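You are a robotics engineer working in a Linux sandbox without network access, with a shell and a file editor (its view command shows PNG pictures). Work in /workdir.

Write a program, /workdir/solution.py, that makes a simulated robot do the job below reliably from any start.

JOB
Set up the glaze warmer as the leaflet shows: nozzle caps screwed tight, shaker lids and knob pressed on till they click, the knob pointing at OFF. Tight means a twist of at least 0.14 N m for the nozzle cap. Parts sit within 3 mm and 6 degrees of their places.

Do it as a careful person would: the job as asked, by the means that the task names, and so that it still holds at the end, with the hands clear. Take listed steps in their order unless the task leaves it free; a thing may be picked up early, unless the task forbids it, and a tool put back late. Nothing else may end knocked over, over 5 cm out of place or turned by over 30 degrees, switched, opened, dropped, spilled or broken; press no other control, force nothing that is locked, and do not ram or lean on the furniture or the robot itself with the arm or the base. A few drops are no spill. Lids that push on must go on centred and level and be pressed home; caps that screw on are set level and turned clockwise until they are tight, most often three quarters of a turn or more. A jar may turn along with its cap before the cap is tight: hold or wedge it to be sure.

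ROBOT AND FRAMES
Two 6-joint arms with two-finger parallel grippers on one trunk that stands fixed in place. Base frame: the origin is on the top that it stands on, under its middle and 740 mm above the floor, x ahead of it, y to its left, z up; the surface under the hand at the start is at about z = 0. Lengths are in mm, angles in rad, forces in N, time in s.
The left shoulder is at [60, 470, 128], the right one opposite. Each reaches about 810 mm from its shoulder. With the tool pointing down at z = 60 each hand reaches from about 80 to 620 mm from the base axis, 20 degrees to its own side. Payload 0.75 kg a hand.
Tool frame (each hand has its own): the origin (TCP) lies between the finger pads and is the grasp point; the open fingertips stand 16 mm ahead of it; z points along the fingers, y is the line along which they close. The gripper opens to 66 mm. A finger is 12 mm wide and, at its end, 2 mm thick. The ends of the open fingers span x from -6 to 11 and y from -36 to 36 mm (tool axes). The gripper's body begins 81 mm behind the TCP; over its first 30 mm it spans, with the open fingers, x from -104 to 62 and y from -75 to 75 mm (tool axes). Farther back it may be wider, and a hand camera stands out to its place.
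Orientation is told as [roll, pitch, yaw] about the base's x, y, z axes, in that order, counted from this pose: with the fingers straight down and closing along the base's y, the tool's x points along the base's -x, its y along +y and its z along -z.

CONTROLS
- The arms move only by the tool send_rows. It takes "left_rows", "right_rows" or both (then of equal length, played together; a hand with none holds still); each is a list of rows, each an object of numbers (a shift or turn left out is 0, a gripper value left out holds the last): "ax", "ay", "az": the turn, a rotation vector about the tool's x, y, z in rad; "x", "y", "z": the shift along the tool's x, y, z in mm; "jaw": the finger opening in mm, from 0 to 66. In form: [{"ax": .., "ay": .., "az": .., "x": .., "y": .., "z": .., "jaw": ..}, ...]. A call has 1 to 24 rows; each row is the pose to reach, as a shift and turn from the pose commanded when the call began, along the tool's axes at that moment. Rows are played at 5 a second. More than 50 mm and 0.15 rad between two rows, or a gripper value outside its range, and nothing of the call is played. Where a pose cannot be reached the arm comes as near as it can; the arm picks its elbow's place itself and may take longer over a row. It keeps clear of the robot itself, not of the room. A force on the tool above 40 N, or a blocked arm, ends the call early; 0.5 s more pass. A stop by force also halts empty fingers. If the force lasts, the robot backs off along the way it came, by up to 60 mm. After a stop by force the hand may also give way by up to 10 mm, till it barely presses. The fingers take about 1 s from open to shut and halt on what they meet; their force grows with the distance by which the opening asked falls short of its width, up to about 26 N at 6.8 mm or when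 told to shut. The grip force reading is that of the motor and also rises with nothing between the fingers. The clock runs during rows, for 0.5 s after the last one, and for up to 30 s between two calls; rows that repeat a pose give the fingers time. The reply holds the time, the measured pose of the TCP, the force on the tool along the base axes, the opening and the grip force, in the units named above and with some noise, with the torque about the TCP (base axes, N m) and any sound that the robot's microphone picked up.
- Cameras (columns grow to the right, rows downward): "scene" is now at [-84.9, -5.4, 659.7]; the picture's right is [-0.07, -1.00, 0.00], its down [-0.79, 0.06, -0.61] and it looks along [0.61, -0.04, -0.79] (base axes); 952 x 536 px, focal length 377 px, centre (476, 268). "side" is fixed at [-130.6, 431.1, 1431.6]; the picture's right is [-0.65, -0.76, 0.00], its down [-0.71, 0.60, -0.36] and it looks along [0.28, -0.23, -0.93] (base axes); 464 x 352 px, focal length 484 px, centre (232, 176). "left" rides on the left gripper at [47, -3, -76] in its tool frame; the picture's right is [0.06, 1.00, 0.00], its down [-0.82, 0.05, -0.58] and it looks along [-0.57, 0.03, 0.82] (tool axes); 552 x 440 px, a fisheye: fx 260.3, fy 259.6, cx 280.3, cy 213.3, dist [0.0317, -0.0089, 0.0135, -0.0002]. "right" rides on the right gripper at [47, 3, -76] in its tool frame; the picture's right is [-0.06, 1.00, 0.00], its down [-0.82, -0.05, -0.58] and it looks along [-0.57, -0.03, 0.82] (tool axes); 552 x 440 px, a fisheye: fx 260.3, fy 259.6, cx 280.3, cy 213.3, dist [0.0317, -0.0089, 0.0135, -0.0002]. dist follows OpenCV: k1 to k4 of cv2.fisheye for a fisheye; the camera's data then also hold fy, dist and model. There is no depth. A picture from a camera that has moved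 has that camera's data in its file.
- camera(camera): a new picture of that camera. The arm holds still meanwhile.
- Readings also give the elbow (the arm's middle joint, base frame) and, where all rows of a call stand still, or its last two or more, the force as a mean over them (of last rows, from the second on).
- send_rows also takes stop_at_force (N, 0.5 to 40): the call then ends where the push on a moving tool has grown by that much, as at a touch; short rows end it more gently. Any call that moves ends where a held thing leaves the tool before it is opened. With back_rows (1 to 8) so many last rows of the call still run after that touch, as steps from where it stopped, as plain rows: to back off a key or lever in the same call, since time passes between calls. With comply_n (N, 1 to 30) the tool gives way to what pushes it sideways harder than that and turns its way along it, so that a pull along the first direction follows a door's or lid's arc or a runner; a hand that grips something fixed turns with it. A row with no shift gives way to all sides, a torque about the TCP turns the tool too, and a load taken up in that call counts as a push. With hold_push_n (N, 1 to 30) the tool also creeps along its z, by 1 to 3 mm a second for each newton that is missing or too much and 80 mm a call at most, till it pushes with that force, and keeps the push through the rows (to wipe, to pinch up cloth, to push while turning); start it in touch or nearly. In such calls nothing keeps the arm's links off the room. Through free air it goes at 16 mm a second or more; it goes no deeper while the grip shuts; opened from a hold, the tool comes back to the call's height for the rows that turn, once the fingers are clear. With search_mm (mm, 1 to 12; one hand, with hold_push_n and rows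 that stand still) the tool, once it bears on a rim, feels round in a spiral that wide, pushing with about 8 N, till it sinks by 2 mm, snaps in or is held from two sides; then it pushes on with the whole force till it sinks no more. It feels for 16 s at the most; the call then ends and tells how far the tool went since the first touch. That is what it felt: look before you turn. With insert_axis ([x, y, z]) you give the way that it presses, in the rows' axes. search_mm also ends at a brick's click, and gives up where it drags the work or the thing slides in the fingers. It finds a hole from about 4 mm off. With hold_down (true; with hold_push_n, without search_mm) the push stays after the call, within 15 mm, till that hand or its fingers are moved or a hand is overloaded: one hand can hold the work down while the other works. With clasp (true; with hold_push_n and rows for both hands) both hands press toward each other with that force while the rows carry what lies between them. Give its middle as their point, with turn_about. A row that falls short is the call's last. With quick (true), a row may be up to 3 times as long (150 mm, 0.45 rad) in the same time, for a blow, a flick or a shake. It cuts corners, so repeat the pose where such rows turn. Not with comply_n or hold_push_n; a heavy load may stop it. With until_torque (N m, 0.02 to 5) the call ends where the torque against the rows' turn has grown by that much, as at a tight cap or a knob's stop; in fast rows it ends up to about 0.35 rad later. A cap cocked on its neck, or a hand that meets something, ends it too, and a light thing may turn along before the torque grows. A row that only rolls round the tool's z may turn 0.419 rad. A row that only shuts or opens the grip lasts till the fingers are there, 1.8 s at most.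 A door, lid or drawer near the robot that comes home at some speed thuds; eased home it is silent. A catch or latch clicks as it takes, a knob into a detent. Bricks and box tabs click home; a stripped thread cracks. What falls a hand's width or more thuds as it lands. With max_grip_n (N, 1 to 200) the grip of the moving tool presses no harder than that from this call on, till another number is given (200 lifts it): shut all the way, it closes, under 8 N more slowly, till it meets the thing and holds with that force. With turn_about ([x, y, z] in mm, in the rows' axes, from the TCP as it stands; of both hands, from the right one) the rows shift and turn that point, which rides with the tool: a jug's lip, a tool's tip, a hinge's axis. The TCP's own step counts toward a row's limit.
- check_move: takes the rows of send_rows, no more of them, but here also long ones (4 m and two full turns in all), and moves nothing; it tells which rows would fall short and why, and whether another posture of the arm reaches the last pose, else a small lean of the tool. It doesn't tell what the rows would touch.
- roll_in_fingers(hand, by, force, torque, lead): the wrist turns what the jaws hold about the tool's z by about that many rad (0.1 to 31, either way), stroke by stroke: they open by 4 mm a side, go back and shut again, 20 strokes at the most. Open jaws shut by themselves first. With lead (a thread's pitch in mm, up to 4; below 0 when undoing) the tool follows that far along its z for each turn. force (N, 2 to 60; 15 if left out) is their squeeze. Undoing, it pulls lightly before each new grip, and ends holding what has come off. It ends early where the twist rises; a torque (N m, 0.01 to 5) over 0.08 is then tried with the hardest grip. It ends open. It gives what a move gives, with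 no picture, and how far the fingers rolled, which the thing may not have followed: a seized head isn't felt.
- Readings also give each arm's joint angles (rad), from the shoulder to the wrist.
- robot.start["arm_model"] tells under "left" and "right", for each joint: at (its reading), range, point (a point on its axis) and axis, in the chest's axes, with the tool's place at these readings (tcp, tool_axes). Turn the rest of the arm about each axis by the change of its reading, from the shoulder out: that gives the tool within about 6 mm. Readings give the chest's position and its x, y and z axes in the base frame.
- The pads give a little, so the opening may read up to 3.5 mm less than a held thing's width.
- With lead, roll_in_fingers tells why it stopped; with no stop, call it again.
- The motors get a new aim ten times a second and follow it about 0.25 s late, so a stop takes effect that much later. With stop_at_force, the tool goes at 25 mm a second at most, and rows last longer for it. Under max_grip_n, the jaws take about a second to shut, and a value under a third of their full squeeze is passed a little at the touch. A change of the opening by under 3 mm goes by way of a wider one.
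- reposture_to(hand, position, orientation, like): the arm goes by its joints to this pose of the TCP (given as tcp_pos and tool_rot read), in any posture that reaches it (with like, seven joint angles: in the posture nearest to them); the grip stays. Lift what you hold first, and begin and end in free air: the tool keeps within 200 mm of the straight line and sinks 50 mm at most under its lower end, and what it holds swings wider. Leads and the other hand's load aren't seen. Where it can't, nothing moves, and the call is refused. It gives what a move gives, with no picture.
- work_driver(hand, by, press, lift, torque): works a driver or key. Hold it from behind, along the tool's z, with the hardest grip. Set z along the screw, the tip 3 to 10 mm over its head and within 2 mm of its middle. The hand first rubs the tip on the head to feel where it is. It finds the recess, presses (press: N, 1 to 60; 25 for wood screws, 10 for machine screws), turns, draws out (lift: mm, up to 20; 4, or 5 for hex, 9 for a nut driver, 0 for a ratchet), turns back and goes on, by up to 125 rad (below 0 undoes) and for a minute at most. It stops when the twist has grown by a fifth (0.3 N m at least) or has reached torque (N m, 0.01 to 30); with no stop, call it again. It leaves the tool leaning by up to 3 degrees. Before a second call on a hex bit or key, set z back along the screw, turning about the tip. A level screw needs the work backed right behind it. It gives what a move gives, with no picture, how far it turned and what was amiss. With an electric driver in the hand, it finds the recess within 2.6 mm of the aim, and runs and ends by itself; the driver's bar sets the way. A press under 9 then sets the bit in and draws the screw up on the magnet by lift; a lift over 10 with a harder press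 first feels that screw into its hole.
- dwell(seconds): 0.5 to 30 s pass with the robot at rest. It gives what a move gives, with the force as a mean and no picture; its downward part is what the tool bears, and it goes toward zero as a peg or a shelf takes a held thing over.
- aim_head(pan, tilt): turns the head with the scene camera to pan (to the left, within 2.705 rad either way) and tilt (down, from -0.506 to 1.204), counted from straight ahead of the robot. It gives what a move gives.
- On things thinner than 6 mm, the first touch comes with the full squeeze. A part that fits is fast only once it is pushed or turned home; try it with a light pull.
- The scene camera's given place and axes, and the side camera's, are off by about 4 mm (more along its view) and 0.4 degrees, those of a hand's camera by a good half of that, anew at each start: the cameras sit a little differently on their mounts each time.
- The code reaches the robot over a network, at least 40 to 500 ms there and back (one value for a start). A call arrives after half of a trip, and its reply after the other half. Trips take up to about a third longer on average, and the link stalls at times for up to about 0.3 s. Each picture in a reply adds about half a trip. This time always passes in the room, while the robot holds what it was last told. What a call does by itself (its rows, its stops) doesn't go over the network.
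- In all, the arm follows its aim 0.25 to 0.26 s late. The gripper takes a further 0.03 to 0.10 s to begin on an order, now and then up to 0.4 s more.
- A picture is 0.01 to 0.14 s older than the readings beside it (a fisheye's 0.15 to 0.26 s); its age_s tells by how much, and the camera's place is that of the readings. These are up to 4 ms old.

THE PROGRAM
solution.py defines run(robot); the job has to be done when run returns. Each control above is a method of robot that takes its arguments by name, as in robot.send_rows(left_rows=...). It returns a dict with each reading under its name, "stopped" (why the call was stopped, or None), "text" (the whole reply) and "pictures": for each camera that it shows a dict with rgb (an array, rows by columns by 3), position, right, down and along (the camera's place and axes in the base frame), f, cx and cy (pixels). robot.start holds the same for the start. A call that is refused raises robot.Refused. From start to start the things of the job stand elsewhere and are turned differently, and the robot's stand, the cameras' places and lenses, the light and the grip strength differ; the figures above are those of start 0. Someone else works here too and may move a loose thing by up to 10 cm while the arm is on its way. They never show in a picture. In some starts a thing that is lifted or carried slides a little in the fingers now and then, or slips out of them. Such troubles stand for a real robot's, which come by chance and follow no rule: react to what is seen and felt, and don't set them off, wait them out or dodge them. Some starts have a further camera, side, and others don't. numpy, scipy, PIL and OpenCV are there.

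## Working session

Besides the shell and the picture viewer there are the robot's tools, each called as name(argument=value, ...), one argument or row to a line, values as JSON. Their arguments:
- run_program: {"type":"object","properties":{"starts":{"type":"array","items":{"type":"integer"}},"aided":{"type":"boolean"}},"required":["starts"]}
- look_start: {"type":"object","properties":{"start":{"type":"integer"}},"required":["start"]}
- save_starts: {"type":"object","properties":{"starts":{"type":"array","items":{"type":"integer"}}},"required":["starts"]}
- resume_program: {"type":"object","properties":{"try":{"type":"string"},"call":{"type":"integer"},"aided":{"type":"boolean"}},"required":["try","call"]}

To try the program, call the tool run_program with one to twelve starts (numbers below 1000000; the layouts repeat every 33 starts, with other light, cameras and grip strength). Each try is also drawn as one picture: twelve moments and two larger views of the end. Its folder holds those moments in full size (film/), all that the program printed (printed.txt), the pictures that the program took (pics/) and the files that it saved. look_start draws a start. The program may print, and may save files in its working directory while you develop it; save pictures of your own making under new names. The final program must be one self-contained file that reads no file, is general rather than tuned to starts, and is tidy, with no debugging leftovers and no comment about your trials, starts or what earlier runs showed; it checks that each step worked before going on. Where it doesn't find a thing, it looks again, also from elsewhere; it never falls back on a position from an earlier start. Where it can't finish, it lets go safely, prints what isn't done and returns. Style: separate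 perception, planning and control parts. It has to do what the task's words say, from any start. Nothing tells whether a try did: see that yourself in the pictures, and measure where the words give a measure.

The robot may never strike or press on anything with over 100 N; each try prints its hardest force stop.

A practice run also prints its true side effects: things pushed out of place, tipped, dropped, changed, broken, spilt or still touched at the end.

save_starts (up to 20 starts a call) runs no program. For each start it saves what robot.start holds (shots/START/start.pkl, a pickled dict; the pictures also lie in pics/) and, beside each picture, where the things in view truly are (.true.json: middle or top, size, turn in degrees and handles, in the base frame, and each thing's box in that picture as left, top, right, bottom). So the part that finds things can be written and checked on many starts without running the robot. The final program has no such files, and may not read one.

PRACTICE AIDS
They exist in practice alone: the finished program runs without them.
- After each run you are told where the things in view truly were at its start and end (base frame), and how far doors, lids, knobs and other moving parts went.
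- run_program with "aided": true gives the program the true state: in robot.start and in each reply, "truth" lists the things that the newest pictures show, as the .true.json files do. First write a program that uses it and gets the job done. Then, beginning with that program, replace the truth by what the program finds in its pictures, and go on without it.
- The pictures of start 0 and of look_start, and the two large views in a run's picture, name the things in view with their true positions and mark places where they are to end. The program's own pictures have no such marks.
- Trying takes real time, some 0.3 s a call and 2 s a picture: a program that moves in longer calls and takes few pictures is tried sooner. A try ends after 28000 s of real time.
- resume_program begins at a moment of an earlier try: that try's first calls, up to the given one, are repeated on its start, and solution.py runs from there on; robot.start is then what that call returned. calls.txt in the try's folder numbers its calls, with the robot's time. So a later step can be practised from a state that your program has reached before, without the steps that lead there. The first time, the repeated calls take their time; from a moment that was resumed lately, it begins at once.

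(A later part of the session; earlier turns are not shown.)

```bash
cd /workdir && cat src/e_search.py
```

```text
# ======================================================================================
# Perception: finding things in pictures
# ======================================================================================

RANDOM = np.random.default_rng(1)
SEARCH_AREA = lattice(np.arange(-60, 760, 4), np.arange(-800, 800, 4), [0])


def edge_directions(picture, *blurs):
    """Per pixel, how clearly an edge runs there, as a vector at twice the angle of its normal."""
    image = cv2.GaussianBlur(picture.contrast, (0, 0), 0.7)
    across, down = (cv2.Sobel(image, -1, *order) / (8 * image[..., :1]) for order in ((1, 0), (0, 1)))
    a, b, c = ((first * second).sum(2) for first, second in ((across, across), (across, down), (down, down)))
    energy = a + c
    strength = picture.valid / (0.5 * energy + cv2.GaussianBlur(energy, (0, 0), 2.5) + (0.5 * EDGE_SLOPE) ** 2)
    sharp = np.dstack([(a - c) * strength, 2 * b * strength])
    return [cv2.GaussianBlur(sharp, (0, 0), blur) * np.float32(np.hypot(blur, 1.2) / 2) for blur in blurs]


def doubled(normals):
    """Unit vectors at twice the angle."""
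    across, down = normals[..., 0], normals[..., 1]
    return np.stack([across ** 2 - down ** 2, 2 * across * down], axis=-1)


def best_twist(picture, bodies, scenery, doubt):
    """The twist of a camera, within `doubt`, after which the bodies' contours best run along edges."""
    contours = [Contour(picture, body, scenery, 150 if body.kind is WARMER else 20 + 100 // len(bodies)) for body in bodies]
    contours = [contour for contour in contours if len(contour)]
    if not contours:
        return np.zeros(6)
    points = np.vstack([carry(contour.body.pose, contour.points) for contour in contours]) - picture.eye
    weights = np.concatenate([contour.extent for contour in contours])
    wanted = doubled(np.vstack([contour.normals for contour in contours])) * weights[:, None] / (weights.sum() + 100)
    directions, root = edge_directions(picture, 2.5)[0], np.linalg.cholesky(doubt)
    draws = 1.3 * RANDOM.normal(size=(1000, 6)) * RANDOM.choice([0.4, 1], (1000, 1))
    for width in (0.35, 0.2, 0.1, 0):
        twists = draws @ root.T
        moved = np.float32(points - twists[:, None, 3:]) @ np.float32(turn(twists[:, :3]) @ picture.pose[:3, :3])
        scores = (sample(directions, picture.image_of(moved)) * wanted).sum((1, 2)) - 0.001 * (draws ** 2).sum(1)
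        draws = np.repeat(draws[np.argsort(-scores)[:15]], 15, axis=0) + width * RANDOM.normal(size=(225, 6))
    return root @ draws[0]


class Aspects:
    """How a kind of thing looks from all round: sample points of its skin and of its contours."""
    HEIGHTS, ANGLES = np.linspace(-0.995, 0.995, 200), 2.399963 * np.arange(200)
    DIRECTIONS = np.c_[np.sqrt(1 - HEIGHTS ** 2) * np.cos(ANGLES), np.sqrt(1 - HEIGHTS ** 2) * np.sin(ANGLES), HEIGHTS]

    def __init__(self, kind):
        self.kind, self.body = kind, Body(kind.solids, np.eye(4))
        shape = len(self.DIRECTIONS), int(30 + kind.radius * 0.6)
        self.skin, self.edges, self.tangents = np.zeros((3, *shape, 3), np.float32)
        self.materials, self.areas = np.zeros(shape, int), np.zeros(shape[0])

    def toward(self, eyes):
        """The numbers of the aspects that are seen from these places in the thing's frame."""
        numbers = ((eyes - self.kind.centre) @ self.DIRECTIONS.T).argmax(1)
        for number in np.unique(numbers[self.areas[numbers] == 0]):
            self._draw(number)
        return numbers

    def _draw(self, number):
        kind, direction, count = self.kind, self.DIRECTIONS[number], self.skin.shape[1]
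        eye = kind.centre + direction * (200 + kind.radius * 1.5)
        screen = kind.radius * (2 * (np.outer(np.arange(12 * count), [0.754878, 0.569840]) % 1) - 1)
        rays = unit(kind.centre + screen @ turn(swing(Z, direction))[:, :2].T - eye)
        points, spans = self.body.outline(eye)
        sight = unit(points - eye)
        aside = unit(cross(sight, spans))
        depth, materials = cast([self.body], eye, np.r_[rays, sight, unit(points + aside - eye), unit(points - aside - eye)])
        hits = np.flatnonzero(materials[:len(rays)] >= 0)
        chosen = np.resize(hits, count)
        self.skin[number], self.materials[number] = eye + rays[chosen] * depth[chosen, None], materials[chosen]
        self.areas[number] = 4 * kind.radius ** 2 * len(hits) / len(rays)
        _, left, right = materials[len(rays):].reshape(3, -1)
        shown = depth[len(rays):len(rays) + len(points)] > length(points - eye) - 1.5
        extent = np.cumsum(shown * length(cross(sight, spans)) * np.where(left == right, 0.3, 1))
        chosen = np.searchsorted(extent, (np.arange(count) + 0.5) * extent[-1] / count)
        self.edges[number], self.tangents[number] = points[chosen], unit(spans[chosen])


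aspects_of = functools.cache(Aspects)


class Evidence:
    """What a picture shows beyond the bodies that are accounted for."""

    def __init__(self, picture, bodies, elsewhere=UNKNOWN):
        self.picture = picture
        columns, rows = (np.arange(0.5, size, 2) for size in picture.size)
        self.rays = picture.rays(lattice(rows, columns)[:, ::-1])
        self.depth = np.full((len(rows), len(columns)), np.inf)
        self.materials = np.full(self.depth.shape, elsewhere)
        self.directions = edge_directions(picture, 3.5, 2, 1)
        self.account_for(bodies)

    def account_for(self, bodies):
        depth, materials = (image.reshape(self.depth.shape) for image in cast(bodies, self.picture.eye, self.rays))
        nearer = depth < self.depth
        self.depth[nearer], self.materials[nearer] = depth[nearer], materials[nearer]
        self.expected = np.full(self.picture.valid.shape, -9, np.float32)
        for material in np.unique(self.materials):
            zone = cv2.resize(cv2.dilate(np.uint8(self.materials == material), disc(1)), tuple(self.picture.size)) > 0
            self.expected[zone] = np.maximum(self.expected[zone], PALETTE.log[self.picture.colours[zone], material])

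    def odds(self, material):
        """Per pixel, the log odds that it shows this material instead of what is expected."""
        return np.clip(PALETTE.log[self.picture.colours, material] - self.expected, -3, 3) * self.picture.valid

    def heat(self, material, places):
        """The log odds for a material round each place, and whether the place is in view."""
        _, row, column, seen = self._spots(carry(inverse(self.picture.pose), places).astype(np.float32))
        return np.array([seen * cv2.blur(np.maximum(self.odds(material), -1), (5, 5))[row, column], seen])

    def weigh(self, kind, poses, sharpness):
        """For each pose: the weight of what is in view of the thing, and times that weight the mean
        log odds of its colours and the mean strength of its edges."""
        picture, aspects, result = self.picture, aspects_of(kind), np.zeros((3, len(poses)))
        middles = picture.project(carry(poses, kind.centre))
        near = np.flatnonzero(np.all((middles > -kind.radius) & (middles < picture.size + kind.radius), axis=1))
        if not len(near):
            return result
        local = (inverse(picture.pose) @ poses[near]).astype(np.float32)
        numbers = aspects.toward(-np.einsum("nij,ni->nj", local[:, :3, :3], local[:, :3, 3]))
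        points = carry(local, aspects.skin[numbers])
        _, row, column, seen = self._spots(points)
        odds = PALETTE.log[picture.colours[row, column], aspects.materials[numbers]] - self.expected[row, column]
        size = aspects.areas[numbers] * picture.focal[0] / np.maximum(length(points[:, 0]), 100)
        result[:2, near] = size * seen.mean(1), size * (seen * np.clip(odds, -3, 3)).mean(1)
        pixels, _, _, seen = self._spots(carry(local, aspects.edges[numbers]))
        along = unit(picture.image_of(carry(local, aspects.edges[numbers] + aspects.tangents[numbers])) - pixels)
        strength = -(sample(self.directions[sharpness], pixels) * doubled(along)).sum(-1)
        result[2, near] = result[0, near] * (seen * np.maximum(strength, -0.1)).sum(1) / (seen.sum(1) + 2)
        return result

    def overflow(self, contour):
        """The share of a silhouette beyond which the thing's colour goes on, unaccounted for."""
        piece, side = np.nonzero(contour.materials < 0)
        beyond = contour.pixels[piece] + contour.normals[piece] * (9 * side - 4.5)[:, None]
        odds = PALETTE.log[nearest(self.picture.colours, beyond), contour.body.kind.colour] - nearest(self.expected, beyond)
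        return np.sum((odds > 1.5) & self.picture.shows(beyond)) / (len(piece) + 1)

    def _spots(self, points):
        """Where points of the camera's frame show, and whether they are in plain view."""
        picture = self.picture
        pixels = picture.image_of(points)
        column, row = (np.clip(pixels[..., k] + 0.5, 0, picture.size[k] - 1).astype(int) for k in range(2))
        inside = (column > 0) & (row > 0) & (column < picture.size[0] - 1) & (row < picture.size[1] - 1)
        return pixels, row, column, inside & picture.valid[row, column] & (length(points) < self.depth[row // 2, column // 2] + 5)


@dataclass(eq=False)
class Sighting:
    """A thing as it may lie: how much of the pictures it explains, how well its colours suit on
    average, and the share of its contours that lie on edges."""
    thing: Thing
    score: float
    suits: float
    support: float

    @property
    def merit(self):
        return self.score * self.support ** 3

    def reaches(self, standard):
        """Less is asked of the insert, whose edges get lost in its glare."""
        needed = max(standard - 0.18, 0.4) if self.thing.kind is INSERT else standard
        return self.suits > 0 and self.support + 0.08 * min(self.suits - 2, 0) > needed


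class Search:
    """Finds things in a set of pictures by trying poses and comparing colours, then edges."""

    def __init__(self, world, views):
        self.world, self.views = world, views

    def _scores(self, kind, poses, sharpness=2):
        weight, colours, edges = sum(view.weigh(kind, poses, sharpness) for view in self.views)
        return np.maximum(colours + 0.3 * weight, 0) * (0.05 + np.maximum(edges, 0) / (weight + 50)) ** (1 + sharpness / 2)

    def _likely_places(self, kind, count, near, within):
        """Places above the table at which the pictures agree on the kind's colour, unaccounted for."""
        under_leaflet = footprint_distance(carry(inverse(self.world.leaflet.pose), SEARCH_AREA), (0, 500, -211, 211, 0, 0, 0)) < 0
        places = SEARCH_AREA[(length((SEARCH_AREA - near)[:, :2]) < within) & ~under_leaflet]
        heights = {round(self.world.lowered(kind, pose(rest, -1e4 * X))[2] @ np.r_[kind.centre, 1], -1) for rest in kind.rests}
        places = np.vstack([places + (self.world.ground(places) + height)[:, None] * Z for height in heights])
        heat, weight = sum(view.heat(kind.colour, places) for view in self.views)
        weights = np.maximum(heat / (weight + 0.7) - 0.15, 0) ** 2
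        if not weights.any():
            return places[:0]
        cells = np.unique(places[:, :2] // (2 * kind.radius) @ [1, 1000], return_inverse=True)[1]
        weights = weights / (np.bincount(cells, weights)[cells] + 3) ** 0.7
        return places[RANDOM.choice(len(places), count, p=weights / weights.sum())] + RANDOM.normal(size=(count, 3)) * 2

    def _scattered(self, kind, places):
        """Random resting poses with some part of the thing at each place; on a step, most lean downhill."""
        rests = np.array(kind.rests)[RANDOM.integers(len(kind.rests), size=len(places))]
        rotations = about(2, RANDOM.uniform(-np.pi, np.pi, len(places))) @ rests
        anchors = (RANDOM.choice(kind.outside, len(places)) - kind.centre) * RANDOM.random((len(places), 1))
        middles = places - np.einsum("nij,nj->ni", rotations, anchors)
        points = carry(pose(rotations), kind.outside[:32] - kind.centre)
        ground = self.world.ground(points + middles[:, None])
        uphill = unit(np.einsum("ni,nij->nj", ground - ground.mean(1, keepdims=True), points) * [1, 1, 0])
        angles = np.maximum(RANDOM.uniform(-0.4, 1, (len(places), 1)), 0) * 17 / kind.radius
        rotations = turn(cross(uphill, Z) * angles) @ rotations
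        return self.world.lowered(kind, pose(rotations, middles - rotations @ kind.centre))

    def _jittered(self, kind, poses, width):
        widths = width * RANDOM.choice([0.4, 1, 2.5], (len(poses), 1))
        turns = RANDOM.normal(size=(len(poses), 3)) * widths * min(0.5, 15 / kind.radius)
        turns[RANDOM.random(len(poses)) < 0.6, :2] = 0
        turns[RANDOM.random(len(poses)) < 0.1] = np.pi * Z
        rotations = turn(turns) @ poses[:, :3, :3]
        middles = carry(poses, kind.centre) + RANDOM.normal(size=turns.shape) * widths * (2.5 + 0.07 * kind.radius)
        return self.world.lowered(kind, pose(rotations, middles - rotations @ kind.centre))

    def _climb(self, kind, crowds):
        """The best pose near each crowd of poses, with its score."""
        for sharpness, width, keep in ((0, 1, 10), (0, 0.8, 8), (1, 0.5, 6), (1, 0.3, 4), (2, 0.15, 3), (2, 0, 1)):
            scores = self._scores(kind, crowds.reshape(-1, 4, 4), sharpness).reshape(crowds.shape[:2])
            best = crowds[np.arange(len(crowds))[:, None], np.argsort(-scores, axis=1)[:, :keep]]
            young = np.repeat(best, 14, axis=1)
            crowds = np.concatenate([best, self._jittered(kind, young.reshape(-1, 4, 4), width).reshape(young.shape)], 1)
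        return crowds[:, 0], scores.max(1)

    def sightings(self, kind, count, near, within):
        """The likeliest poses of such a thing at up to `count` places."""
        places = self._likely_places(kind, 3000 if within > 200 else 1500, near, within)
        if not len(places):
            return []
        poses = self._scattered(kind, places)
        middles, scores, crowds = carry(poses, kind.centre), self._scores(kind, poses, 0), []
        least = 0.1 * scores.max()
        while len(crowds) < count * (len(kind.rests) + 1) and scores.max() > least:
            first = scores.argmax()
            close = np.flatnonzero((length(middles - middles[first]) < min(1.2 * kind.radius, 45))
                                   & (poses[:, 2, :3] @ poses[first, 2, :3] > 0.8))
            best = poses[np.resize(close[np.argsort(-scores[close])], 12)]
            crowds.append(np.r_[best, self._jittered(kind, np.repeat(best, 10, axis=0), 1)])
            scores[close] = 0
        if not crowds:
            return []
        poses, scores = self._climb(kind, np.array(crowds))
        return [self.examine(kind, poses[k]) for k in np.argsort(-scores)[:count] if scores[k] > 0.15 * scores.max()]

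    def examine(self, kind, place):
        """Fits a thing to the edges from about this pose on, both lying flat and propped up."""
        flat, propped = Thing(kind, self.world.nearest_rest(kind, place)), Thing(kind, place)
        propped.doubt = spread(12 * DEG, 8)
        self._fit(propped, (3, 2, 1.2), [(propped, self._touching)])
        rest = self.world.nearest_rest(kind, propped.pose)
        flat.pose = max(flat.pose, rest, key=lambda choice: self._scores(kind, choice[None], 1)[0])
        flat.doubt = spread([0.1 * DEG, 0.1 * DEG, 12 * DEG], [8, 8, 0.15])
        self._fit(flat, (3, 2, 1.2))
        flat, propped = self.rate(flat), self.rate(propped)
        slant = length(twist_between(rest, propped.thing.pose)[:3])
        on_step = np.ptp(self.world.ground(carry(propped.thing.pose, kind.outside))) > 0
        propped.support -= (0.02 if on_step else 0.06 + 0.2 * slant) + 0.5 * max(slant - 0.75, 0)
        return propped if propped.support > flat.support else flat

    def _touching(self, thing):
        points = carry(thing.pose, thing.kind.outside)
        gaps = points[:, 2] - self.world.ground(points)
        return np.r_[cross(points[gaps.argmin()] - thing.pose[:3, 3], Z), Z] / 1.5, gaps.min() / 1.5

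    def _views_of(self, thing):
        points = carry(thing.pose, thing.kind.outside)
        return [view for view in self.views if view.picture.shows(view.picture.project(points)).mean() > 0.25]

    def _fit(self, thing, blurs, ties=()):
        fit([(view.picture, thing) for view in self._views_of(thing)], [thing], self.world.scenery(), blurs, ties)

    def rate(self, thing):
        total, weight = 0.0, 10.0
        for view in self._views_of(thing):
            contour = Contour(view.picture, thing, self.world.scenery())
            if len(contour):
                total += contour.extent.sum() * (contour.support() - 0.5 * view.overflow(contour))
                weight += contour.extent.sum()
        return self.rescored(Sighting(thing, 0, 0, total / weight))

    def rescored(self, sighting):
        thing = sighting.thing
        weight, score, _ = sum(view.weigh(thing.kind, thing.pose[None], 2)[:, 0] for view in self.views)
        return Sighting(thing, score, score / (weight + 20), sighting.support)

    def is_free(self, thing):
        """Whether no known thing takes up the same room."""
        return all(min(box_distance(carry(inverse(a.pose) @ b.pose, b.kind.outside), box).min() for box in a.kind.bounds) > -6
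                   for other in self.world.standing() if not other.seated for a, b in ((thing, other), (other, thing)))

    def find(self, parts, standard, near, within):
        """Gives missing parts the poses that explain the pictures best, the clearest first."""
        waiting = [part for part in parts if not part.known]
        kinds = [part.kind for part in waiting]
        rivals = [sighting for kind in dict.fromkeys(kinds)
                  for sighting in self.sightings(kind, kinds.count(kind) + 3, near, within)]
        while True:
            rivals = [rival for rival in rivals if rival.reaches(standard) and rival.thing.kind in kinds and self.is_free(rival.thing)]
            if not rivals:
                return
            best = max(rivals, key=lambda rival: rival.merit)
            part = waiting.pop(kinds.index(best.thing.kind))
            kinds.remove(part.kind)
            part.pose, part.known, part.support = best.thing.pose, True, best.support
            part.doubt = 2 * best.thing.doubt + spread([0, 0, 1 * DEG], [1, 1, 0])
            for view in self.views:
                view.account_for([part])
            rivals = [self.rescored(rival) for rival in rivals if rival is not best]


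def find_warmer(world, picture):
    """Finds the warmer with its board, and the leaflet, in a picture of the scene."""
    view = Evidence(picture, [world.robot], TABLE)
    wood = np.flatnonzero((view.odds(WOOD)[::2, ::2].ravel() > 2) & (view.rays[:, 2] < -0.5))
    if len(wood) < 500:
        return False
    middle = np.median(picture.eye - view.rays[wood] * picture.eye[2] / view.rays[wood, 2:], axis=0)
    draws = np.r_[middle[0] - 50, middle[1], 0] + RANDOM.normal(size=(1500, 3)) * [40, 90, 0.15]
    for width in (1, 0.5, 0.25, 0.12, 0):
        poses = pose(about(2, draws[:, 2]), draws * [1, 1, 0])
        best = np.argsort(-view.weigh(WARMER, poses, 0)[1])[:10]
        draws = np.repeat(draws[best], 20, axis=0) + width * RANDOM.normal(size=(200, 3)) * [12, 12, 0.03]
    warmer = world.warmer
    warmer.pose, warmer.doubt = poses[best[0]], spread([1e-4, 1e-4, 0.015], [10, 10, 0.01])
    arm = lever(picture.eye - warmer.pose[:3, 3])
    twist = best_twist(picture, [warmer], [], arm @ warmer.doubt @ arm.T)
    warmer.pose = picture.pose @ inverse(twisted(picture.pose, twist)) @ warmer.pose
    fit([(picture, warmer)], [picture, warmer], [], (4, 3, 2, 1.4, 1))
    warmer.pose = pose(about(2, heading(warmer.pose[:3, 0])), warmer.pose[:3, 3] * [1, 1, 0])
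    warmer.doubt = spread(1e-4, 1e-2)
    warmer.known = Contour(picture, warmer).support() > 0.3
    if warmer.known:
        find_leaflet(world, picture)
    return warmer.known


def find_leaflet(world, picture):
    leaflet, directions = world.leaflet, edge_directions(picture, 2)[0]
    leaflet.pose, leaflet.known = world.warmer.pose @ LEAFLET_POSE, True
    contour = Contour(picture, leaflet, [world.warmer], 100)
    poses = twisted(leaflet.pose, RANDOM.normal(size=(4000, 6)) * [0, 0, 0.03, 10, 30, 0])
    scores = sample(directions, picture.project(carry(poses, contour.points))) * doubled(contour.normals)
    leaflet.pose, leaflet.doubt = poses[scores.sum((1, 2)).argmax()], spread([1e-4, 1e-4, 0.02], [6, 6, 0.01])
    fit([(picture, leaflet)], [leaflet], [world.warmer], (3, 2, 1.2))
```

```bash
cd /workdir && sed -n '1,/^class Gate/p' src/g_plan.py
```

```text
# ======================================================================================
# Planning: clearance, grips, stop-overs and routes
# ======================================================================================

class Cloud:
    """Points on a moving shape, in clusters so that far ones can be skipped."""

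    def __init__(self, points, count):
        seeds = farthest_apart(points, count)
        groups = [points[cdist(points, seeds).argmin(1) == k] for k in range(len(seeds))]
        self.points = np.array([np.resize(group, (max(map(len, groups)), 3)) for group in groups], np.float32)
        self.middles = (self.points.min(1) + self.points.max(1)) / 2
        self.radii = length(self.points - self.middles[:, None]).max(1)


@functools.cache
def finger_cloud(gap):
    tip, root = FINGER_SOLIDS
    points = np.r_[tip.corners, tip.points[tip.points[:, 2] > -36], farthest_apart(root.points, 30)] + Y * gap / 2
    return Cloud(np.r_[points, points * [1, -1, 1]], 12)


@functools.cache
def load_cloud(kind):
    return Cloud(kind.outside, 6)


GRIPPER_CLOUD = Cloud(np.vstack([box_points(box, 17) for box in GRIPPER_BOXES]), 24)
FAR = 25.0


class Room:
    """Tells how far one arm and its load keep from everything else, up to FAR.  With `alone`, the other
    arm is taken to be parked."""

    def __init__(self, world, hand, without=(), alone=False):
        self.hand, other = hand, world.other(hand)
        posture = PARKED if alone else other.joints
        self.obstacles = [(world.warmer.pose, box) for box in ROOM_BOUNDS]
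        self.obstacles += [(thing.pose, box) for thing in (world.warmer, world.leaflet, *world.standing())
                           if thing not in without for box in thing.kind.bounds]
        self.obstacles += [(other.tool_at(posture), (*box, 0)) for box in (*GRIPPER_BOXES, (-28, 28, -58, 58, -82, 16))]
        self.obstacles += [(pose(position=middle), (-radius, radius) * 3 + (radius,))
                           for middle, radius in zip(other.link_balls(posture)[8:], other.LINK_RADII[8:])]
        posts = sorted([*ROBOT_POSTS, MAST], key=lambda post: post[1] * hand.chain.shoulder[1])
        self.obstacles += [(np.eye(4), (x - r, x + r, y - r, y + r, 0, top, r)) for x, y, r, top in posts]
        self.own_foot = sum(post[1] * hand.chain.shoulder[1] > 0 for post in posts)

    def gaps(self, cloud, poses):
        """The distance of a cloud from each obstacle (columns) for each pose (rows)."""
        result = np.full((len(poses), len(self.obstacles)), FAR)
        middles = carry(poses, cloud.middles)
        for column, (frame, box) in enumerate(self.obstacles):
            back = inverse(frame)
            rows, groups = np.nonzero(box_distance(carry(back, middles), box) < cloud.radii + FAR)
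            if len(rows):
                points = carry((back @ poses[rows]).astype(np.float32), cloud.points[groups])
                np.minimum.at(result[:, column], rows, box_distance(points, np.float32(box)).min(1))
        return result

    def body_gap(self, tools, joints):
        """The least distance of the gripper's body and of the arm, for each pose."""
        balls = self.hand.link_balls(joints)
        links = [(box_distance(carry(inverse(frame), balls), box) - self.hand.LINK_RADII).min(1)
                 for frame, box in self.obstacles[:-self.own_foot]]
        return np.minimum(np.min(links, axis=0), self.gaps(GRIPPER_CLOUD, tools).min(1))

    def foot_gap(self, joints, opening):
        """How far the gripper is from being kept off the arm's own foot, in each posture and on its way up."""
        chain = self.hand.chain
        balls, foot = (np.r_[half, half * [1, -1, 1, 1]]
                       for half in (np.r_[FINGER_BALLS + [0, opening / 2, 0, 0], BODY_BALLS], FOOT_BALLS))
        apart = (carry(chain.forward(joints), balls[:, :3]) - chain.shoulder * [1, 1, 0])[..., None, :] - foot[:, :3]
        return (length(np.maximum(apart, [-np.inf, -np.inf, 0])) - balls[:, 3:] - foot[:, 3]).min((-1, -2))

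    def least_gap(self, joints, opening):
        """The least distance of the whole arm and its load, for each posture."""
        hand, tools = self.hand, self.hand.tool_at(joints)
        least = np.min([self.body_gap(tools, joints), self.foot_gap(joints, opening),
                        self.gaps(finger_cloud(round(opening)), tools).min(1)], axis=0)
        return np.minimum(least, self.gaps(load_cloud(hand.load.kind), tools @ hand.hold).min(1)) if hand.load else least


def within_reach(hand, tool, pivot=PINCH):
    """Joint angles for a tool pose; where it is out of reach, the tool leans outward about `pivot`."""
    point = carry(tool, pivot)
    sideways = unit(cross(point - hand.chain.shoulder, Z))
    leans = turn(np.outer(np.linspace(0, 1, 40) ** 1.6 * 1.2, sideways))
    joints = hand.joints_for(pose(leans, point - leans @ point) @ tool)
    if abs(joints[0, 5]) > 2.5:
        joints[:, 5] = joints[0, 5] + wrapped(joints[:, 5] - joints[0, 5])
    slack = hand.chain.slack(joints * [1, 1, 1, 1, 1, 0])
    return np.clip(joints[np.minimum(slack, 0).argmax()], hand.chain.LOW, hand.chain.HIGH)


def straight(hand, start, end, step=12):
    """Postures that take the tool from one pose to another, with the fingertips on a straight line."""
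    start, end = (tool @ pose(position=PINCH) for tool in (start, end))
    twist = twist_between(start, end)
    count = int(max(length(twist[3:]) / step, length(twist[:3]) / 0.15)) + 1
    path = np.array([within_reach(hand, twisted(start, twist * k / count) @ pose(position=-PINCH)) for k in range(count + 1)])
    path[:, 5] = np.clip(np.unwrap(path[:, 5]), hand.chain.LOW[5], hand.chain.HIGH[5])
    return path


def finely(path, step=0.04):
    return np.vstack([path[:1]] + [np.linspace(a, b, int(abs((b - a) * [1, 1, 1, 0.6, 0.6, 0.3]).max() / step) + 2)[1:]
                                   for a, b in zip(path, path[1:])])


PARKED = np.array([0.0, -0.45, 1.55, 0.0, 1.75, 0.0])
# Shoulder, elbow, forearm roll and wrist pitch for swinging the arm round: held high, and drawn in.
RAISED, TUCKED = [-0.1, 1.2, 0, 1.85], [-0.75, 1.9, 0, 1.75]


def swung(shape, start, end):
    """Postures between two others in which the arm swings round in this shape."""
    return [np.r_[joints[0], shape, (start[5] + end[5]) / 2] for joints in (start, end)]


def aside(waist, start, end):
    """Postures between two others that swing the arm aside and turn the wrist there."""
    return [np.r_[waist, joints[1:]] for joints in (start, end)]


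DETOURS = [lambda start, end: [], *(functools.partial(swung, shape) for shape in (RAISED, TUCKED)),
           *(functools.partial(aside, waist) for waist in (0.2, 0.6))]


def rising(hand, joints, slant):
    """Postures that lift the tool from this one in steps of 12 mm: straight up at first, and then, if the
    arm is folded, at a slant away from its shoulder."""
    tool = hand.tool_at(joints)
    outward = slant * (joints[2] > 1.8) * unit((tool[:3, 3] - hand.chain.shoulder) * [1, 1, 0])
    path = np.array([within_reach(hand, shifted(tool, height * Z + max(height - 24, 0) * outward))
                     for height in np.arange(0, max(350 - tool[2, 3], 1), 12)])
    path[:, 5] = np.clip(np.unwrap(path[:, 5]) - path[0, 5] + joints[5], hand.chain.LOW[5], hand.chain.HIGH[5])
    return np.r_[[joints], path[1:]]


def route(world, hand, goal, opening):
    """A path of postures to the goal that keeps as low as is safe, or None if all would hit something."""
    room, ends = Room(world, hand), np.array([hand.joints, goal])
    levels, best, least_lack = hand.tool_at(ends)[:, 2, 3], None, np.inf
    at_ends = np.maximum(room.least_gap(ends, opening), [-np.inf, 0])
    lifts = [[rising(hand, end, slant) for end in ends] for slant in (0, 0.4, 0.9)]
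    for detour, rises, height in itertools.product(DETOURS, lifts, range(min(int(levels.min()), 340), 370, 30)):
        up, down = (rise[:1 + max(int((height - level) / 12), 0)] for rise, level in zip(rises, levels))
        path = finely(np.array([*up, *detour(up[-1], down[-1]), *down[::-1]]))
        places, gaps = hand.chain.forward(path)[:, :3, 3], room.least_gap(path, opening)
        wanted = np.min([gap - 3 + 0.3 * np.maximum(length(places - place) - 10, 0)
                         for gap, place in zip(at_ends, places[[0, -1]])], axis=0)
        lack = (np.minimum(wanted, 20) - gaps).max()
        if lack < least_lack - 1 and (gaps > np.minimum(wanted - 5, 2)).all():
            best, least_lack = path, lack
        if least_lack <= 0:
            break
    return best


def viewpoint(world, hand, target, distance):
    """A free posture in which a hand's camera has the target well above the fingertips, or None."""
    room, offset = Room(world, hand), (target - hand.chain.shoulder) * [1, 1, 0]
    sight = hand.mount[:3, 3] + distance * unit([-0.2, 0, 1])
    for lean in np.clip((length(offset) - 200) / 448, -0.3, 0.3) + np.array([0, -0.2, 0.2, -0.4, -0.6]):
        rotation = about(2, heading(offset)) @ about(1, -lean) @ DOWN
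        joints = within_reach(hand, pose(rotation, target - rotation @ sight), sight)
        wrist = hand.chain.links(joints)[2][-1]
        if (wrist - hand.chain.shoulder) @ unit(offset) > 70 and room.least_gap(joints[None], FULL_GAP)[0] > 20:
            return joints
    return None


def stand_off(room, tool, distance):
    """The tool's pose drawn back along its fingers, by `distance` or as far as there is room."""
    poses = tool @ pose(position=np.outer([1, 0.75, 0.5], -distance * Z))
    joints = np.array([within_reach(room.hand, drawn) for drawn in poses])
    return poses[np.minimum(room.body_gap(room.hand.tool_at(joints), joints), 10).argmax()]


def best_opening(room, tool, width):
    """How wide the fingers had best open round a part, between its neighbours."""
    joints = within_reach(room.hand, tool)

    def cost(gap):
        return crowding(room.gaps(finger_cloud(round(gap)), tool[None]), 8, np.inf).sum() \
            + 3 * crowding(room.foot_gap(joints, gap), 16, np.inf) - 0.1 * gap

    return min((min(width + extra, FULL_GAP) for extra in (22, 16, 12, 9)), key=cost)


def turning(hand, tool, centre, angle, sink=0.0):
    """Postures that turn the tool clockwise about the upright through `centre`, by `angle` or as far as
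    the joints go, and the angle that they cover."""
    shares = np.linspace(0, 1, int(abs(angle) / 0.08) + 2)
    path = hand.joints_for(np.array([shifted(turned_about(tool, -angle * share * Z, centre), -sink * share * Z)
                                     for share in shares]))
    path[:, 5] = np.unwrap(np.r_[hand.joints[5], path[:, 5]])[1:]
    slack = hand.chain.slack(path)
    count = np.argmax(np.r_[slack < min(slack[0], 0.03) - 0.01, True])
    return np.clip(path[:count], hand.chain.LOW, hand.chain.HIGH), angle * shares[count - 1]


def screwing_grip(world, cap):
    """The hand, and its grip on a seated cap, that turn the cap farthest in one stroke."""
    options = []
    for hand in world.hands:
        room = Room(world, hand, without=[cap], alone=True)
        for grip in grips(*CAP_GRIP, (0,), (0, 4, 8, 12, 18)):
            tools = pose(about(2, -0.1 * np.arange(126)), cap.pose[:3, 3]) @ grip.pose
            joints = hand.joints_for(tools, 1)
            free = (hand.chain.slack(joints) > 0.12) & (room.least_gap(joints, grip.width + 14) > 2)
            blocked = np.flatnonzero(np.r_[True, ~free, True])
            first, count = blocked[np.diff(blocked).argmax()], np.diff(blocked).max() - 1
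            if count:
                merit = 0.1 * count + 2 * joints[first, 2] + 6 * tilt_of(grip.pose)
                options.append((merit, hand, Grip(inverse(cap.pose) @ tools[first], grip.width)))
    return max(options, key=lambda option: option[0], default=(0, None, None))[1:]


@dataclass(eq=False)
class Stop:
    """A pose at which a part is taken or left.  It is let go in the pose `arrival` if that differs,
    and comes straight down over the last `depth`.  Fingers that come at it with a `cant` tip it
    square to their pads as they shut."""
    pose: np.ndarray
    arrival: np.ndarray = None
    depth: float = 6.0
    cost: float = 0.0
    strictness: float = 1.0
    cant: float = 0.0

    def tools(self, grip_poses, taking):
        canted = turned_about(np.eye(4), self.cant * X, PINCH)
        return (self.pose if taking or self.arrival is None else self.arrival) @ grip_poses @ canted


@dataclass(eq=False)
class Transfer:
    """One hand takes a part with a grip and leaves it at `stop`, with the tool at `release`."""
    hand: Hand
    grip: Grip
    stop: Stop
    release: np.ndarray
    cost: float


class Planner:
    """Finds the cheapest way of getting a part to its seat, if need be by setting it down on the way
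    to stand it up or to pass it to the other hand."""
    STOP_COST = 5.0

    def __init__(self, world, part, whim=0.0):
        """With `whim`, the grips' costs are blurred by up to so much, so that another plan gets its turn."""
        self.world, self.part, self.kind = world, part, part.kind
        holders = [hand for hand in world.hands if hand.load is part]
        choices = [Grip(inverse(hand.hold), hand.gap + 1.5) for hand in holders] or self.kind.grips
        self.rooms = [Room(world, hand, without=[part], alone=True) for hand in holders or world.hands]
        self.grips = self.kind.spins[:, None] @ np.array([grip.pose for grip in choices])
        self.widths, self.faces, costs = np.array([(grip.width, grip.face, grip.cost) for grip in choices]).T
        self.penalties = costs / 2 + whim * RANDOM.random(self.grips.shape[:2])

    def grip_costs(self, room, stops, taking):
        """The cost of each grip at each stop, indexed by stop, spin and grip."""
        hand = room.hand
        tools = np.array([stop.tools(self.grips, taking) for stop in stops])
        costs = np.full(tools.shape[:3], np.inf)
        index = np.array(np.nonzero((tools[..., 2, 2] < -0.45) & (abs(tools[..., 2, 1]) < 0.55)))
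        index = index[:, hand.chain.slack(hand.chain.solve(tools[tuple(index)])) > -0.4]
        tools = tools[tuple(index)]
        if not len(tools):
            return costs
        depth = np.array([stop.depth for stop in stops])[index[0]]
        joints, above = hand.joints_for(tools, 1), hand.joints_for(shifted(tools, np.outer(depth + 4, Z)), 1)
        slack = np.minimum(hand.chain.slack(joints), hand.chain.slack(above))
        keep = (slack > 0.02) & (abs(joints[:, 5]) < 2.7)
        index, tools, joints, slack = index[:, keep], tools[keep], joints[keep], slack[keep]
        strictness = np.array([stop.strictness for stop in stops])[index[0]]
        lean, stretch = np.arccos(-tools[:, 2, 2].clip(-1, 1)), np.maximum(1.1 - joints[:, 2], 0)
        total = strictness * ((lean / 0.6) ** 2 + 3 * stretch ** 2) + (tools[:, 2, 1] / 0.25) ** 2 \
            + 4 * np.maximum(1 - slack / 0.35, 0) ** 2 + 0.05 * joints[:, 5] ** 2 + 0.3 * joints[:, 3] ** 2
        total += crowding(room.body_gap(tools, joints) - 2, 14)
        spans = self.widths[index[2]] + self.faces[index[2]] * np.abs([stop.cant for stop in stops])[index[0]]
        total[spans > FULL_GAP] = np.inf
        for span in np.unique(spans):
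            same, opening = np.flatnonzero((spans == span) & np.isfinite(total)), round(min(span + 9, FULL_GAP))
            total[same] += crowding(room.gaps(finger_cloud(opening), tools[same]), 8, 5).sum(1) \
                + 3 * crowding(room.foot_gap(joints[same], opening), 16, 3)
        costs[tuple(index)] = total
        return costs + self.penalties

    def spots(self, count):
        """Level places with room all round, spread over the table, with a cost for each."""
        places = lattice(np.arange(110, 520, 20), np.arange(-520, 521, 20), [0])
        rim = (self.kind.radius * 0.6 + 14) * about(2, np.arange(8) * np.pi / 4)[:, 0]
        ground = self.world.ground(places[:, None] + rim)
        places[:, 2] = ground[:, 0]
        places = places[(np.ptp(ground, axis=1) == 0) & (ground[:, 0] <= BOARD_TOP)]
        free = np.min([box_distance(carry(inverse(frame), places * [1, 1, 0] + 15 * Z), box)
                       for frame, box in self.rooms[0].obstacles if frame is not self.world.warmer.pose or box[5] > BOARD_TOP], axis=0)
        free -= self.kind.radius * 0.6
        spots = []
        while len(spots) < count and free.max() > 22:
            best = (np.minimum(free, 60) - 0.04 * abs(places[:, 1])).argmax()
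            spots.append((places[best], 3 * max(1 - free[best] / 60, 0)))
            free[length(places - places[best]) < 75] = -1e3
        return spots

    def stopovers(self, thorough):
        """Poses in which the part can be set down on the way: upright, and if `thorough` also lying."""
        kind, stops = self.kind, []
        for place, cost in self.spots(14):
            for rest in kind.rests[:2 if thorough and not kind.squat else 1]:
                turns = 8 if rest[2, 2] < 0.99 else max(12 // kind.folds, 1)
                for rotation in about(2, np.arange(turns) * np.pi / (4 if rest[2, 2] < 0.99 else 6)) @ rest:
                    stops.append(Stop(self.world.lowered(kind, pose(rotation, place - rotation @ kind.centre)), cost=cost))
            if thorough and kind.squat:
                for upright, axis in itertools.product(stops[-turns::2], about(2, np.arange(6) * np.pi / 3)[:, 0]):
                    arrival = self.world.lowered(kind, turned_about(upright.pose, axis * 35 * DEG, place))
                    stops.append(Stop(upright.pose, arrival, cost=cost + 2))
        return self._fitting(stops)

    def _fitting(self, stops):
        """Those stops at which the whole part is over level ground and clear of other things."""
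        poses = np.reshape([stop.pose for stop in stops], (-1, 4, 4))
        outline = carry(poses, self.kind.centre + 1.1 * (self.kind.outside - self.kind.centre))
        clear = self.rooms[0].gaps(load_cloud(self.kind), shifted(poses, 12 * Z)).min(1) > 10
        return list(itertools.compress(stops, clear & (np.ptp(self.world.ground(outline), axis=1) == 0)))

    def transfer(self, goal):
        """The first transfer of the best sequence, or None if there is none."""
        best, starts = None, [Stop(squared(self.part), cost=60 * cant ** 2, cant=cant) for cant in (0, 0.25, -0.25, 0.42, -0.42)]
        for depth in range(3):
            if best is None or best.cost > depth * self.STOP_COST + 3:
                stops = self.stopovers(thorough=depth > 1) if depth else []
                best = self._cheapest(starts, stops, goal) or best
        return best

    def onward(self, goal=None):
        """The transfer for a part that is already held: to the goal if that is easy, else to the table."""
        transfer = goal and self._easiest([goal])
        if transfer and transfer.cost < 3 * self.STOP_COST:
            return transfer
        hanging = about(2, np.arange(4) * np.pi / 2) @ DOWN @ self.rooms[0].hand.hold[:3, :3]
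        stops = self.stopovers(thorough=True)
        stops += self._fitting([Stop(self.world.lowered(self.kind, pose(rotation, place - rotation @ self.kind.centre)), cost=cost + 20)
                                for place, cost in self.spots(14) for rotation in hanging])
        return self._easiest(stops) or transfer

    def _easiest(self, stops):
        costs = self.grip_costs(self.rooms[0], stops, False)[..., 0] + [[stop.cost] for stop in stops]
        if not np.isfinite(costs.min()):
            return None
        target, spin = np.unravel_index(costs.argmin(), costs.shape)
        left = stops[target].tools(self.grips[spin, 0], False)
        return Transfer(self.rooms[0].hand, Grip(self.grips[0, 0], self.widths[0]), stops[target], left, costs.min())

    def _cheapest(self, starts, stopovers, goal):
        ends, count = [*stopovers, goal], len(starts)
        taking = np.array([self.grip_costs(room, starts + stopovers, True) for room in self.rooms])
        leaving = np.array([self.grip_costs(room, ends, False) for room in self.rooms])
        tolls = np.array([stop.cost + self.STOP_COST for stop in stopovers] + [0])
        onward = np.r_[np.full(len(stopovers), np.inf), 0]
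        for _ in range(3):
            rest = leaving.min(2) + (tolls + onward)[:, None]
            totals = taking.min(2) + rest.min(1, keepdims=True)
            onward[:-1] = totals[:, count:].min((0, 2))
        totals = totals[:, :count] + [[start.cost] for start in starts]
        if not np.isfinite(totals.min()):
            return None
        side, start, grip = np.unravel_index(totals.argmin(), totals.shape)
        end = rest[side, :, grip].argmin()
        taken = starts[start].tools(self.grips[taking[side, start, :, grip].argmin(), grip], True)
        left = ends[end].tools(self.grips[leaving[side, end, :, grip].argmin(), grip], False)
        #D if start: note(' cant', self.kind.name, starts[start].cant)
        chosen = Grip(inverse(self.part.pose) @ taken, self.widths[grip], spare=self.faces[grip] * abs(starts[start].cant))
        return Transfer(self.world.hands[side], chosen, ends[end], left, totals.min())


def crowding(gaps, comfortable, brush=0.0):
    """The cost of coming so close; an overlap by up to `brush` just nudges a thing aside."""
    return np.where(gaps > -brush, 4 * np.maximum(1 - gaps / comfortable, 0) ** 2 + 3 * np.maximum(-gaps, 0), np.inf)


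def squared(part):
    """A part's pose; a round one is spun about its axis till its y axis is level."""
    return part.pose @ pose(about(2, heading(-part.pose[2]))) if part.kind.folds == ROUND else part.pose


# ======================================================================================
# Planning: the leaflet's steps
# ======================================================================================

@dataclass(eq=False)
class Gate:
```

```bash
cd /workdir && awk '$1>=196 && $1<=300' runs/014_start93/notes.txt | grep -E "PLAN|PECK|confirm|SEATED|PRINT|TEXT|MISSED| gap |pic|found straw" | grep -v route | cut -c1-200 | head -50; echo; echo == 84; grep -E "PLAN|PRINT|route|MISSED|press|knob" runs/014_start84/notes.txt | grep -B6 -A3 -E "no free way|where it was" | cut -c1-170 | head -90
```

```text
196 423    pic 61 chocolate bottle true [40.0 78.0 97.0] tilt 0 yaw 89.0 est-true [ 1.3 -2.4  0.5] tilt 0.2
196 423  confirm chocolate bottle 0.86 0.86 [ 0.2 -0.0 -0.1  0.0 -0.4 -0.1] [ 0.4 -0.2 -0.2  0.3 -0.2 -0.4]
196 423 SEATED chocolate bottle
196 423 PLAN strawberry bottle left [291.0 520.0  21.0] cost 67.6 lean 28 15 [ 65.4 330.6  21.2]
198 433    pic 62 strawberry bottle true [-202.0  299.0   21.0] tilt 90 yaw -169.0 est-true [-1.1 -0.6  0.4] tilt 89.9
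200 435    pic 63 strawberry bottle true [-202.0  299.0   21.0] tilt 90 yaw -169.0 est-true [-0.2 -0.6  0.5] tilt 89.8
202 439  gap 50.1 42.0 7.56
203 443 PRINT stopped in row 11 (left hand): the held thing left the tool; the commanded pose is now the measured one
231 502 found strawberry bottle False [150.1 256.7 186.1] 94 0.92
231 502 PRINT the strawberry bottle isn't to be seen
256 565 found strawberry bottle False [150.1 256.7 186.1] 94 0.92
256 565 PRINT the strawberry bottle isn't to be seen
261 587 PLAN strawberry bottle left [410.0 321.0  33.0] cost 29.6 lean 52 40 [142.3 296.1  58.1]
263 599    pic 88 strawberry bottle true [-129.0  264.0   59.0] tilt 180 yaw 167.0 est-true [-2.0 -0.7  1.5] tilt 180.0
265 602    pic 89 strawberry bottle true [-129.0  264.0   59.0] tilt 180 yaw 167.0 est-true [-2.0 -0.3  1.5] tilt 179.8
267 607  gap 43.2 42.0 4.5
270 623    pic 90 strawberry bottle true [143.0 347.0  52.0] tilt 89 yaw -2.0 est-true [-0.1  1.9 -0.4] tilt 90.0
276 633    pic 91 strawberry bottle true [140.0 344.0  33.0] tilt 90 yaw 83.0 est-true [ 0.2  0.4 -0.0] tilt 90.0
276 633 PLAN strawberry bottle left final cost 12.8 lean 60 30 [410.3 377.6  33.0]
279 648    pic 92 strawberry bottle true [140.0 344.0  33.0] tilt 90 yaw 83.0 est-true [-0.8  0.4  0.5] tilt 89.8
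281 650    pic 93 strawberry bottle true [140.0 344.0  33.0] tilt 90 yaw 83.0 est-true [-1.1  0.9  0.6] tilt 89.7
282 652  gap 41.5 42.0 0.0
285 662    pic 94 strawberry bottle true [ 39.0  19.0 167.0] tilt 1 yaw 88.0 est-true [ 2.9 -0.1 -1.1] tilt 2.7
287 665    pic 95 strawberry bottle true [ 39.0  18.0 154.0] tilt 2 yaw 90.0 est-true [ 3.0 -0.3 -1.4] tilt 0.2
291 672    pic 96 strawberry bottle true [ 40.0  18.0 144.0] tilt 2 yaw 89.0 est-true [ 1.7 -1.1 -0.4] tilt 2.6
291 672  PECK strawberry bottle 0 -7.2 -4.9
295 677    pic 97 strawberry bottle true [41.0 16.0 97.0] tilt 1 yaw 90.0 est-true [ 0.7 -1.0 -0.4] tilt 1.1
298 682    pic 98 strawberry bottle true [41.0 16.0 97.0] tilt 0 yaw 89.0 est-true [ 1.6 -1.3 -0.1] tilt 0.3
298 682  confirm strawberry bottle 0.87 0.88 [ 0.1  0.3  0.1  0.9 -0.6 -0.4] [ 0.2  0.3  0.1  0.8 -0.7 -1.3]
298 682 SEATED strawberry bottle
298 682 PLAN pandan bottle left final cost 1.0 lean 15 15 [179.4 277.3  71.8]
300 689    pic 99 pandan bottle true [-89.0 246.0  71.0] tilt 0 yaw -12.0 est-true [ 0.5 -1.3  0.9] tilt 0.3

== 84
81 168  route right gap 25.0 top 226
96 191 PLAN chocolate bottle left [151.7 281.7  21.0] cost 14.9 lean 20 20 [122.3 311.5  21.0]
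96 191  route right gap 25.0 top 369
97 199  route left gap 25.0 top 370
103 209  route left gap 1.8 top 46
111 221 PLAN chocolate bottle left [130.0  80.0   0.0] cost 8.9 lean 45 45 [113.1 230.3  21.3]
111 221 PRINT the left arm finds no free way
111 221 PLAN chocolate bottle left [130.0  80.0   0.0] cost 8.9 lean 45 45 [113.1 230.3  21.3]
111 221 PRINT the left arm finds no free way
111 221 PLAN chocolate bottle left final cost 9.3 lean 45 45 [113.1 230.3  21.3]
111 221 PRINT the left arm finds no free way
111 221 PLAN chocolate bottle left final cost 10.3 lean 45 45 [113.1 230.3  21.3]
111 221 PRINT the left arm finds no free way
111 221 PLAN chocolate bottle left [110.0 160.0   0.0] cost 10.9 lean 30 60 [113.1 230.3  21.3]
111 221  route left gap -0.5 top 84
114 258    MISSED chocolate bottle refound [ 82.6 253.6  20.7] focus
114 258 PRINT the chocolate bottle isn't where it was
114 258 PLAN chocolate bottle left [110.0 160.0   0.0] cost 10.5 lean 30 60 [ 82.6 253.6  20.7]
114 258  route left gap 25.0 top 82
120 270  route left gap 25.0 top 106
--
152 329 PLAN strawberry bottle left [151.7 281.7  21.0] cost 22.0 lean 14 0 [221.0 509.8  20.9]
152 329  route left gap 25.0 top 228
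158 345  route left gap 12.9 top 372
167 370 PLAN strawberry bottle left [130.0 -80.0   0.0] cost 10.9 lean 45 45 [113.6 240.6  21.0]
167 370  route left gap -13.5 top 58
170 378    MISSED strawberry bottle refound [ 84.0 276.6  32.6] focus
170 378 PRINT the strawberry bottle isn't where it was
170 378 PLAN strawberry bottle left [130.0 -80.0   0.0] cost 10.7 lean 42 45 [ 84.0 276.6  32.6]
170 378  route left gap 15.7 top 77
176 390  route left gap 25.0 top 372
--
506 953  route right gap 25.0 top 256
511 964  route right gap 25.0 top 251
522 983  press 10 1 -0.1 [-3.4, -5.3, 10.3]
525 986 PLAN shaker lid right final cost 2.0 lean 0 0 [ 348.3 -384.6   20.2]
525 986  route right gap 20.5 top 232
531 997    MISSED shaker lid refound [ 405.1 -372.2   19.9] focus
531 997 PRINT the shaker lid isn't where it was
531 997 PLAN shaker lid right final cost 2.2 lean 0 0 [ 405.1 -372.2   19.9]
531 997  route right gap 15.3 top 96
537 1006  route right gap 25.0 top 201
```

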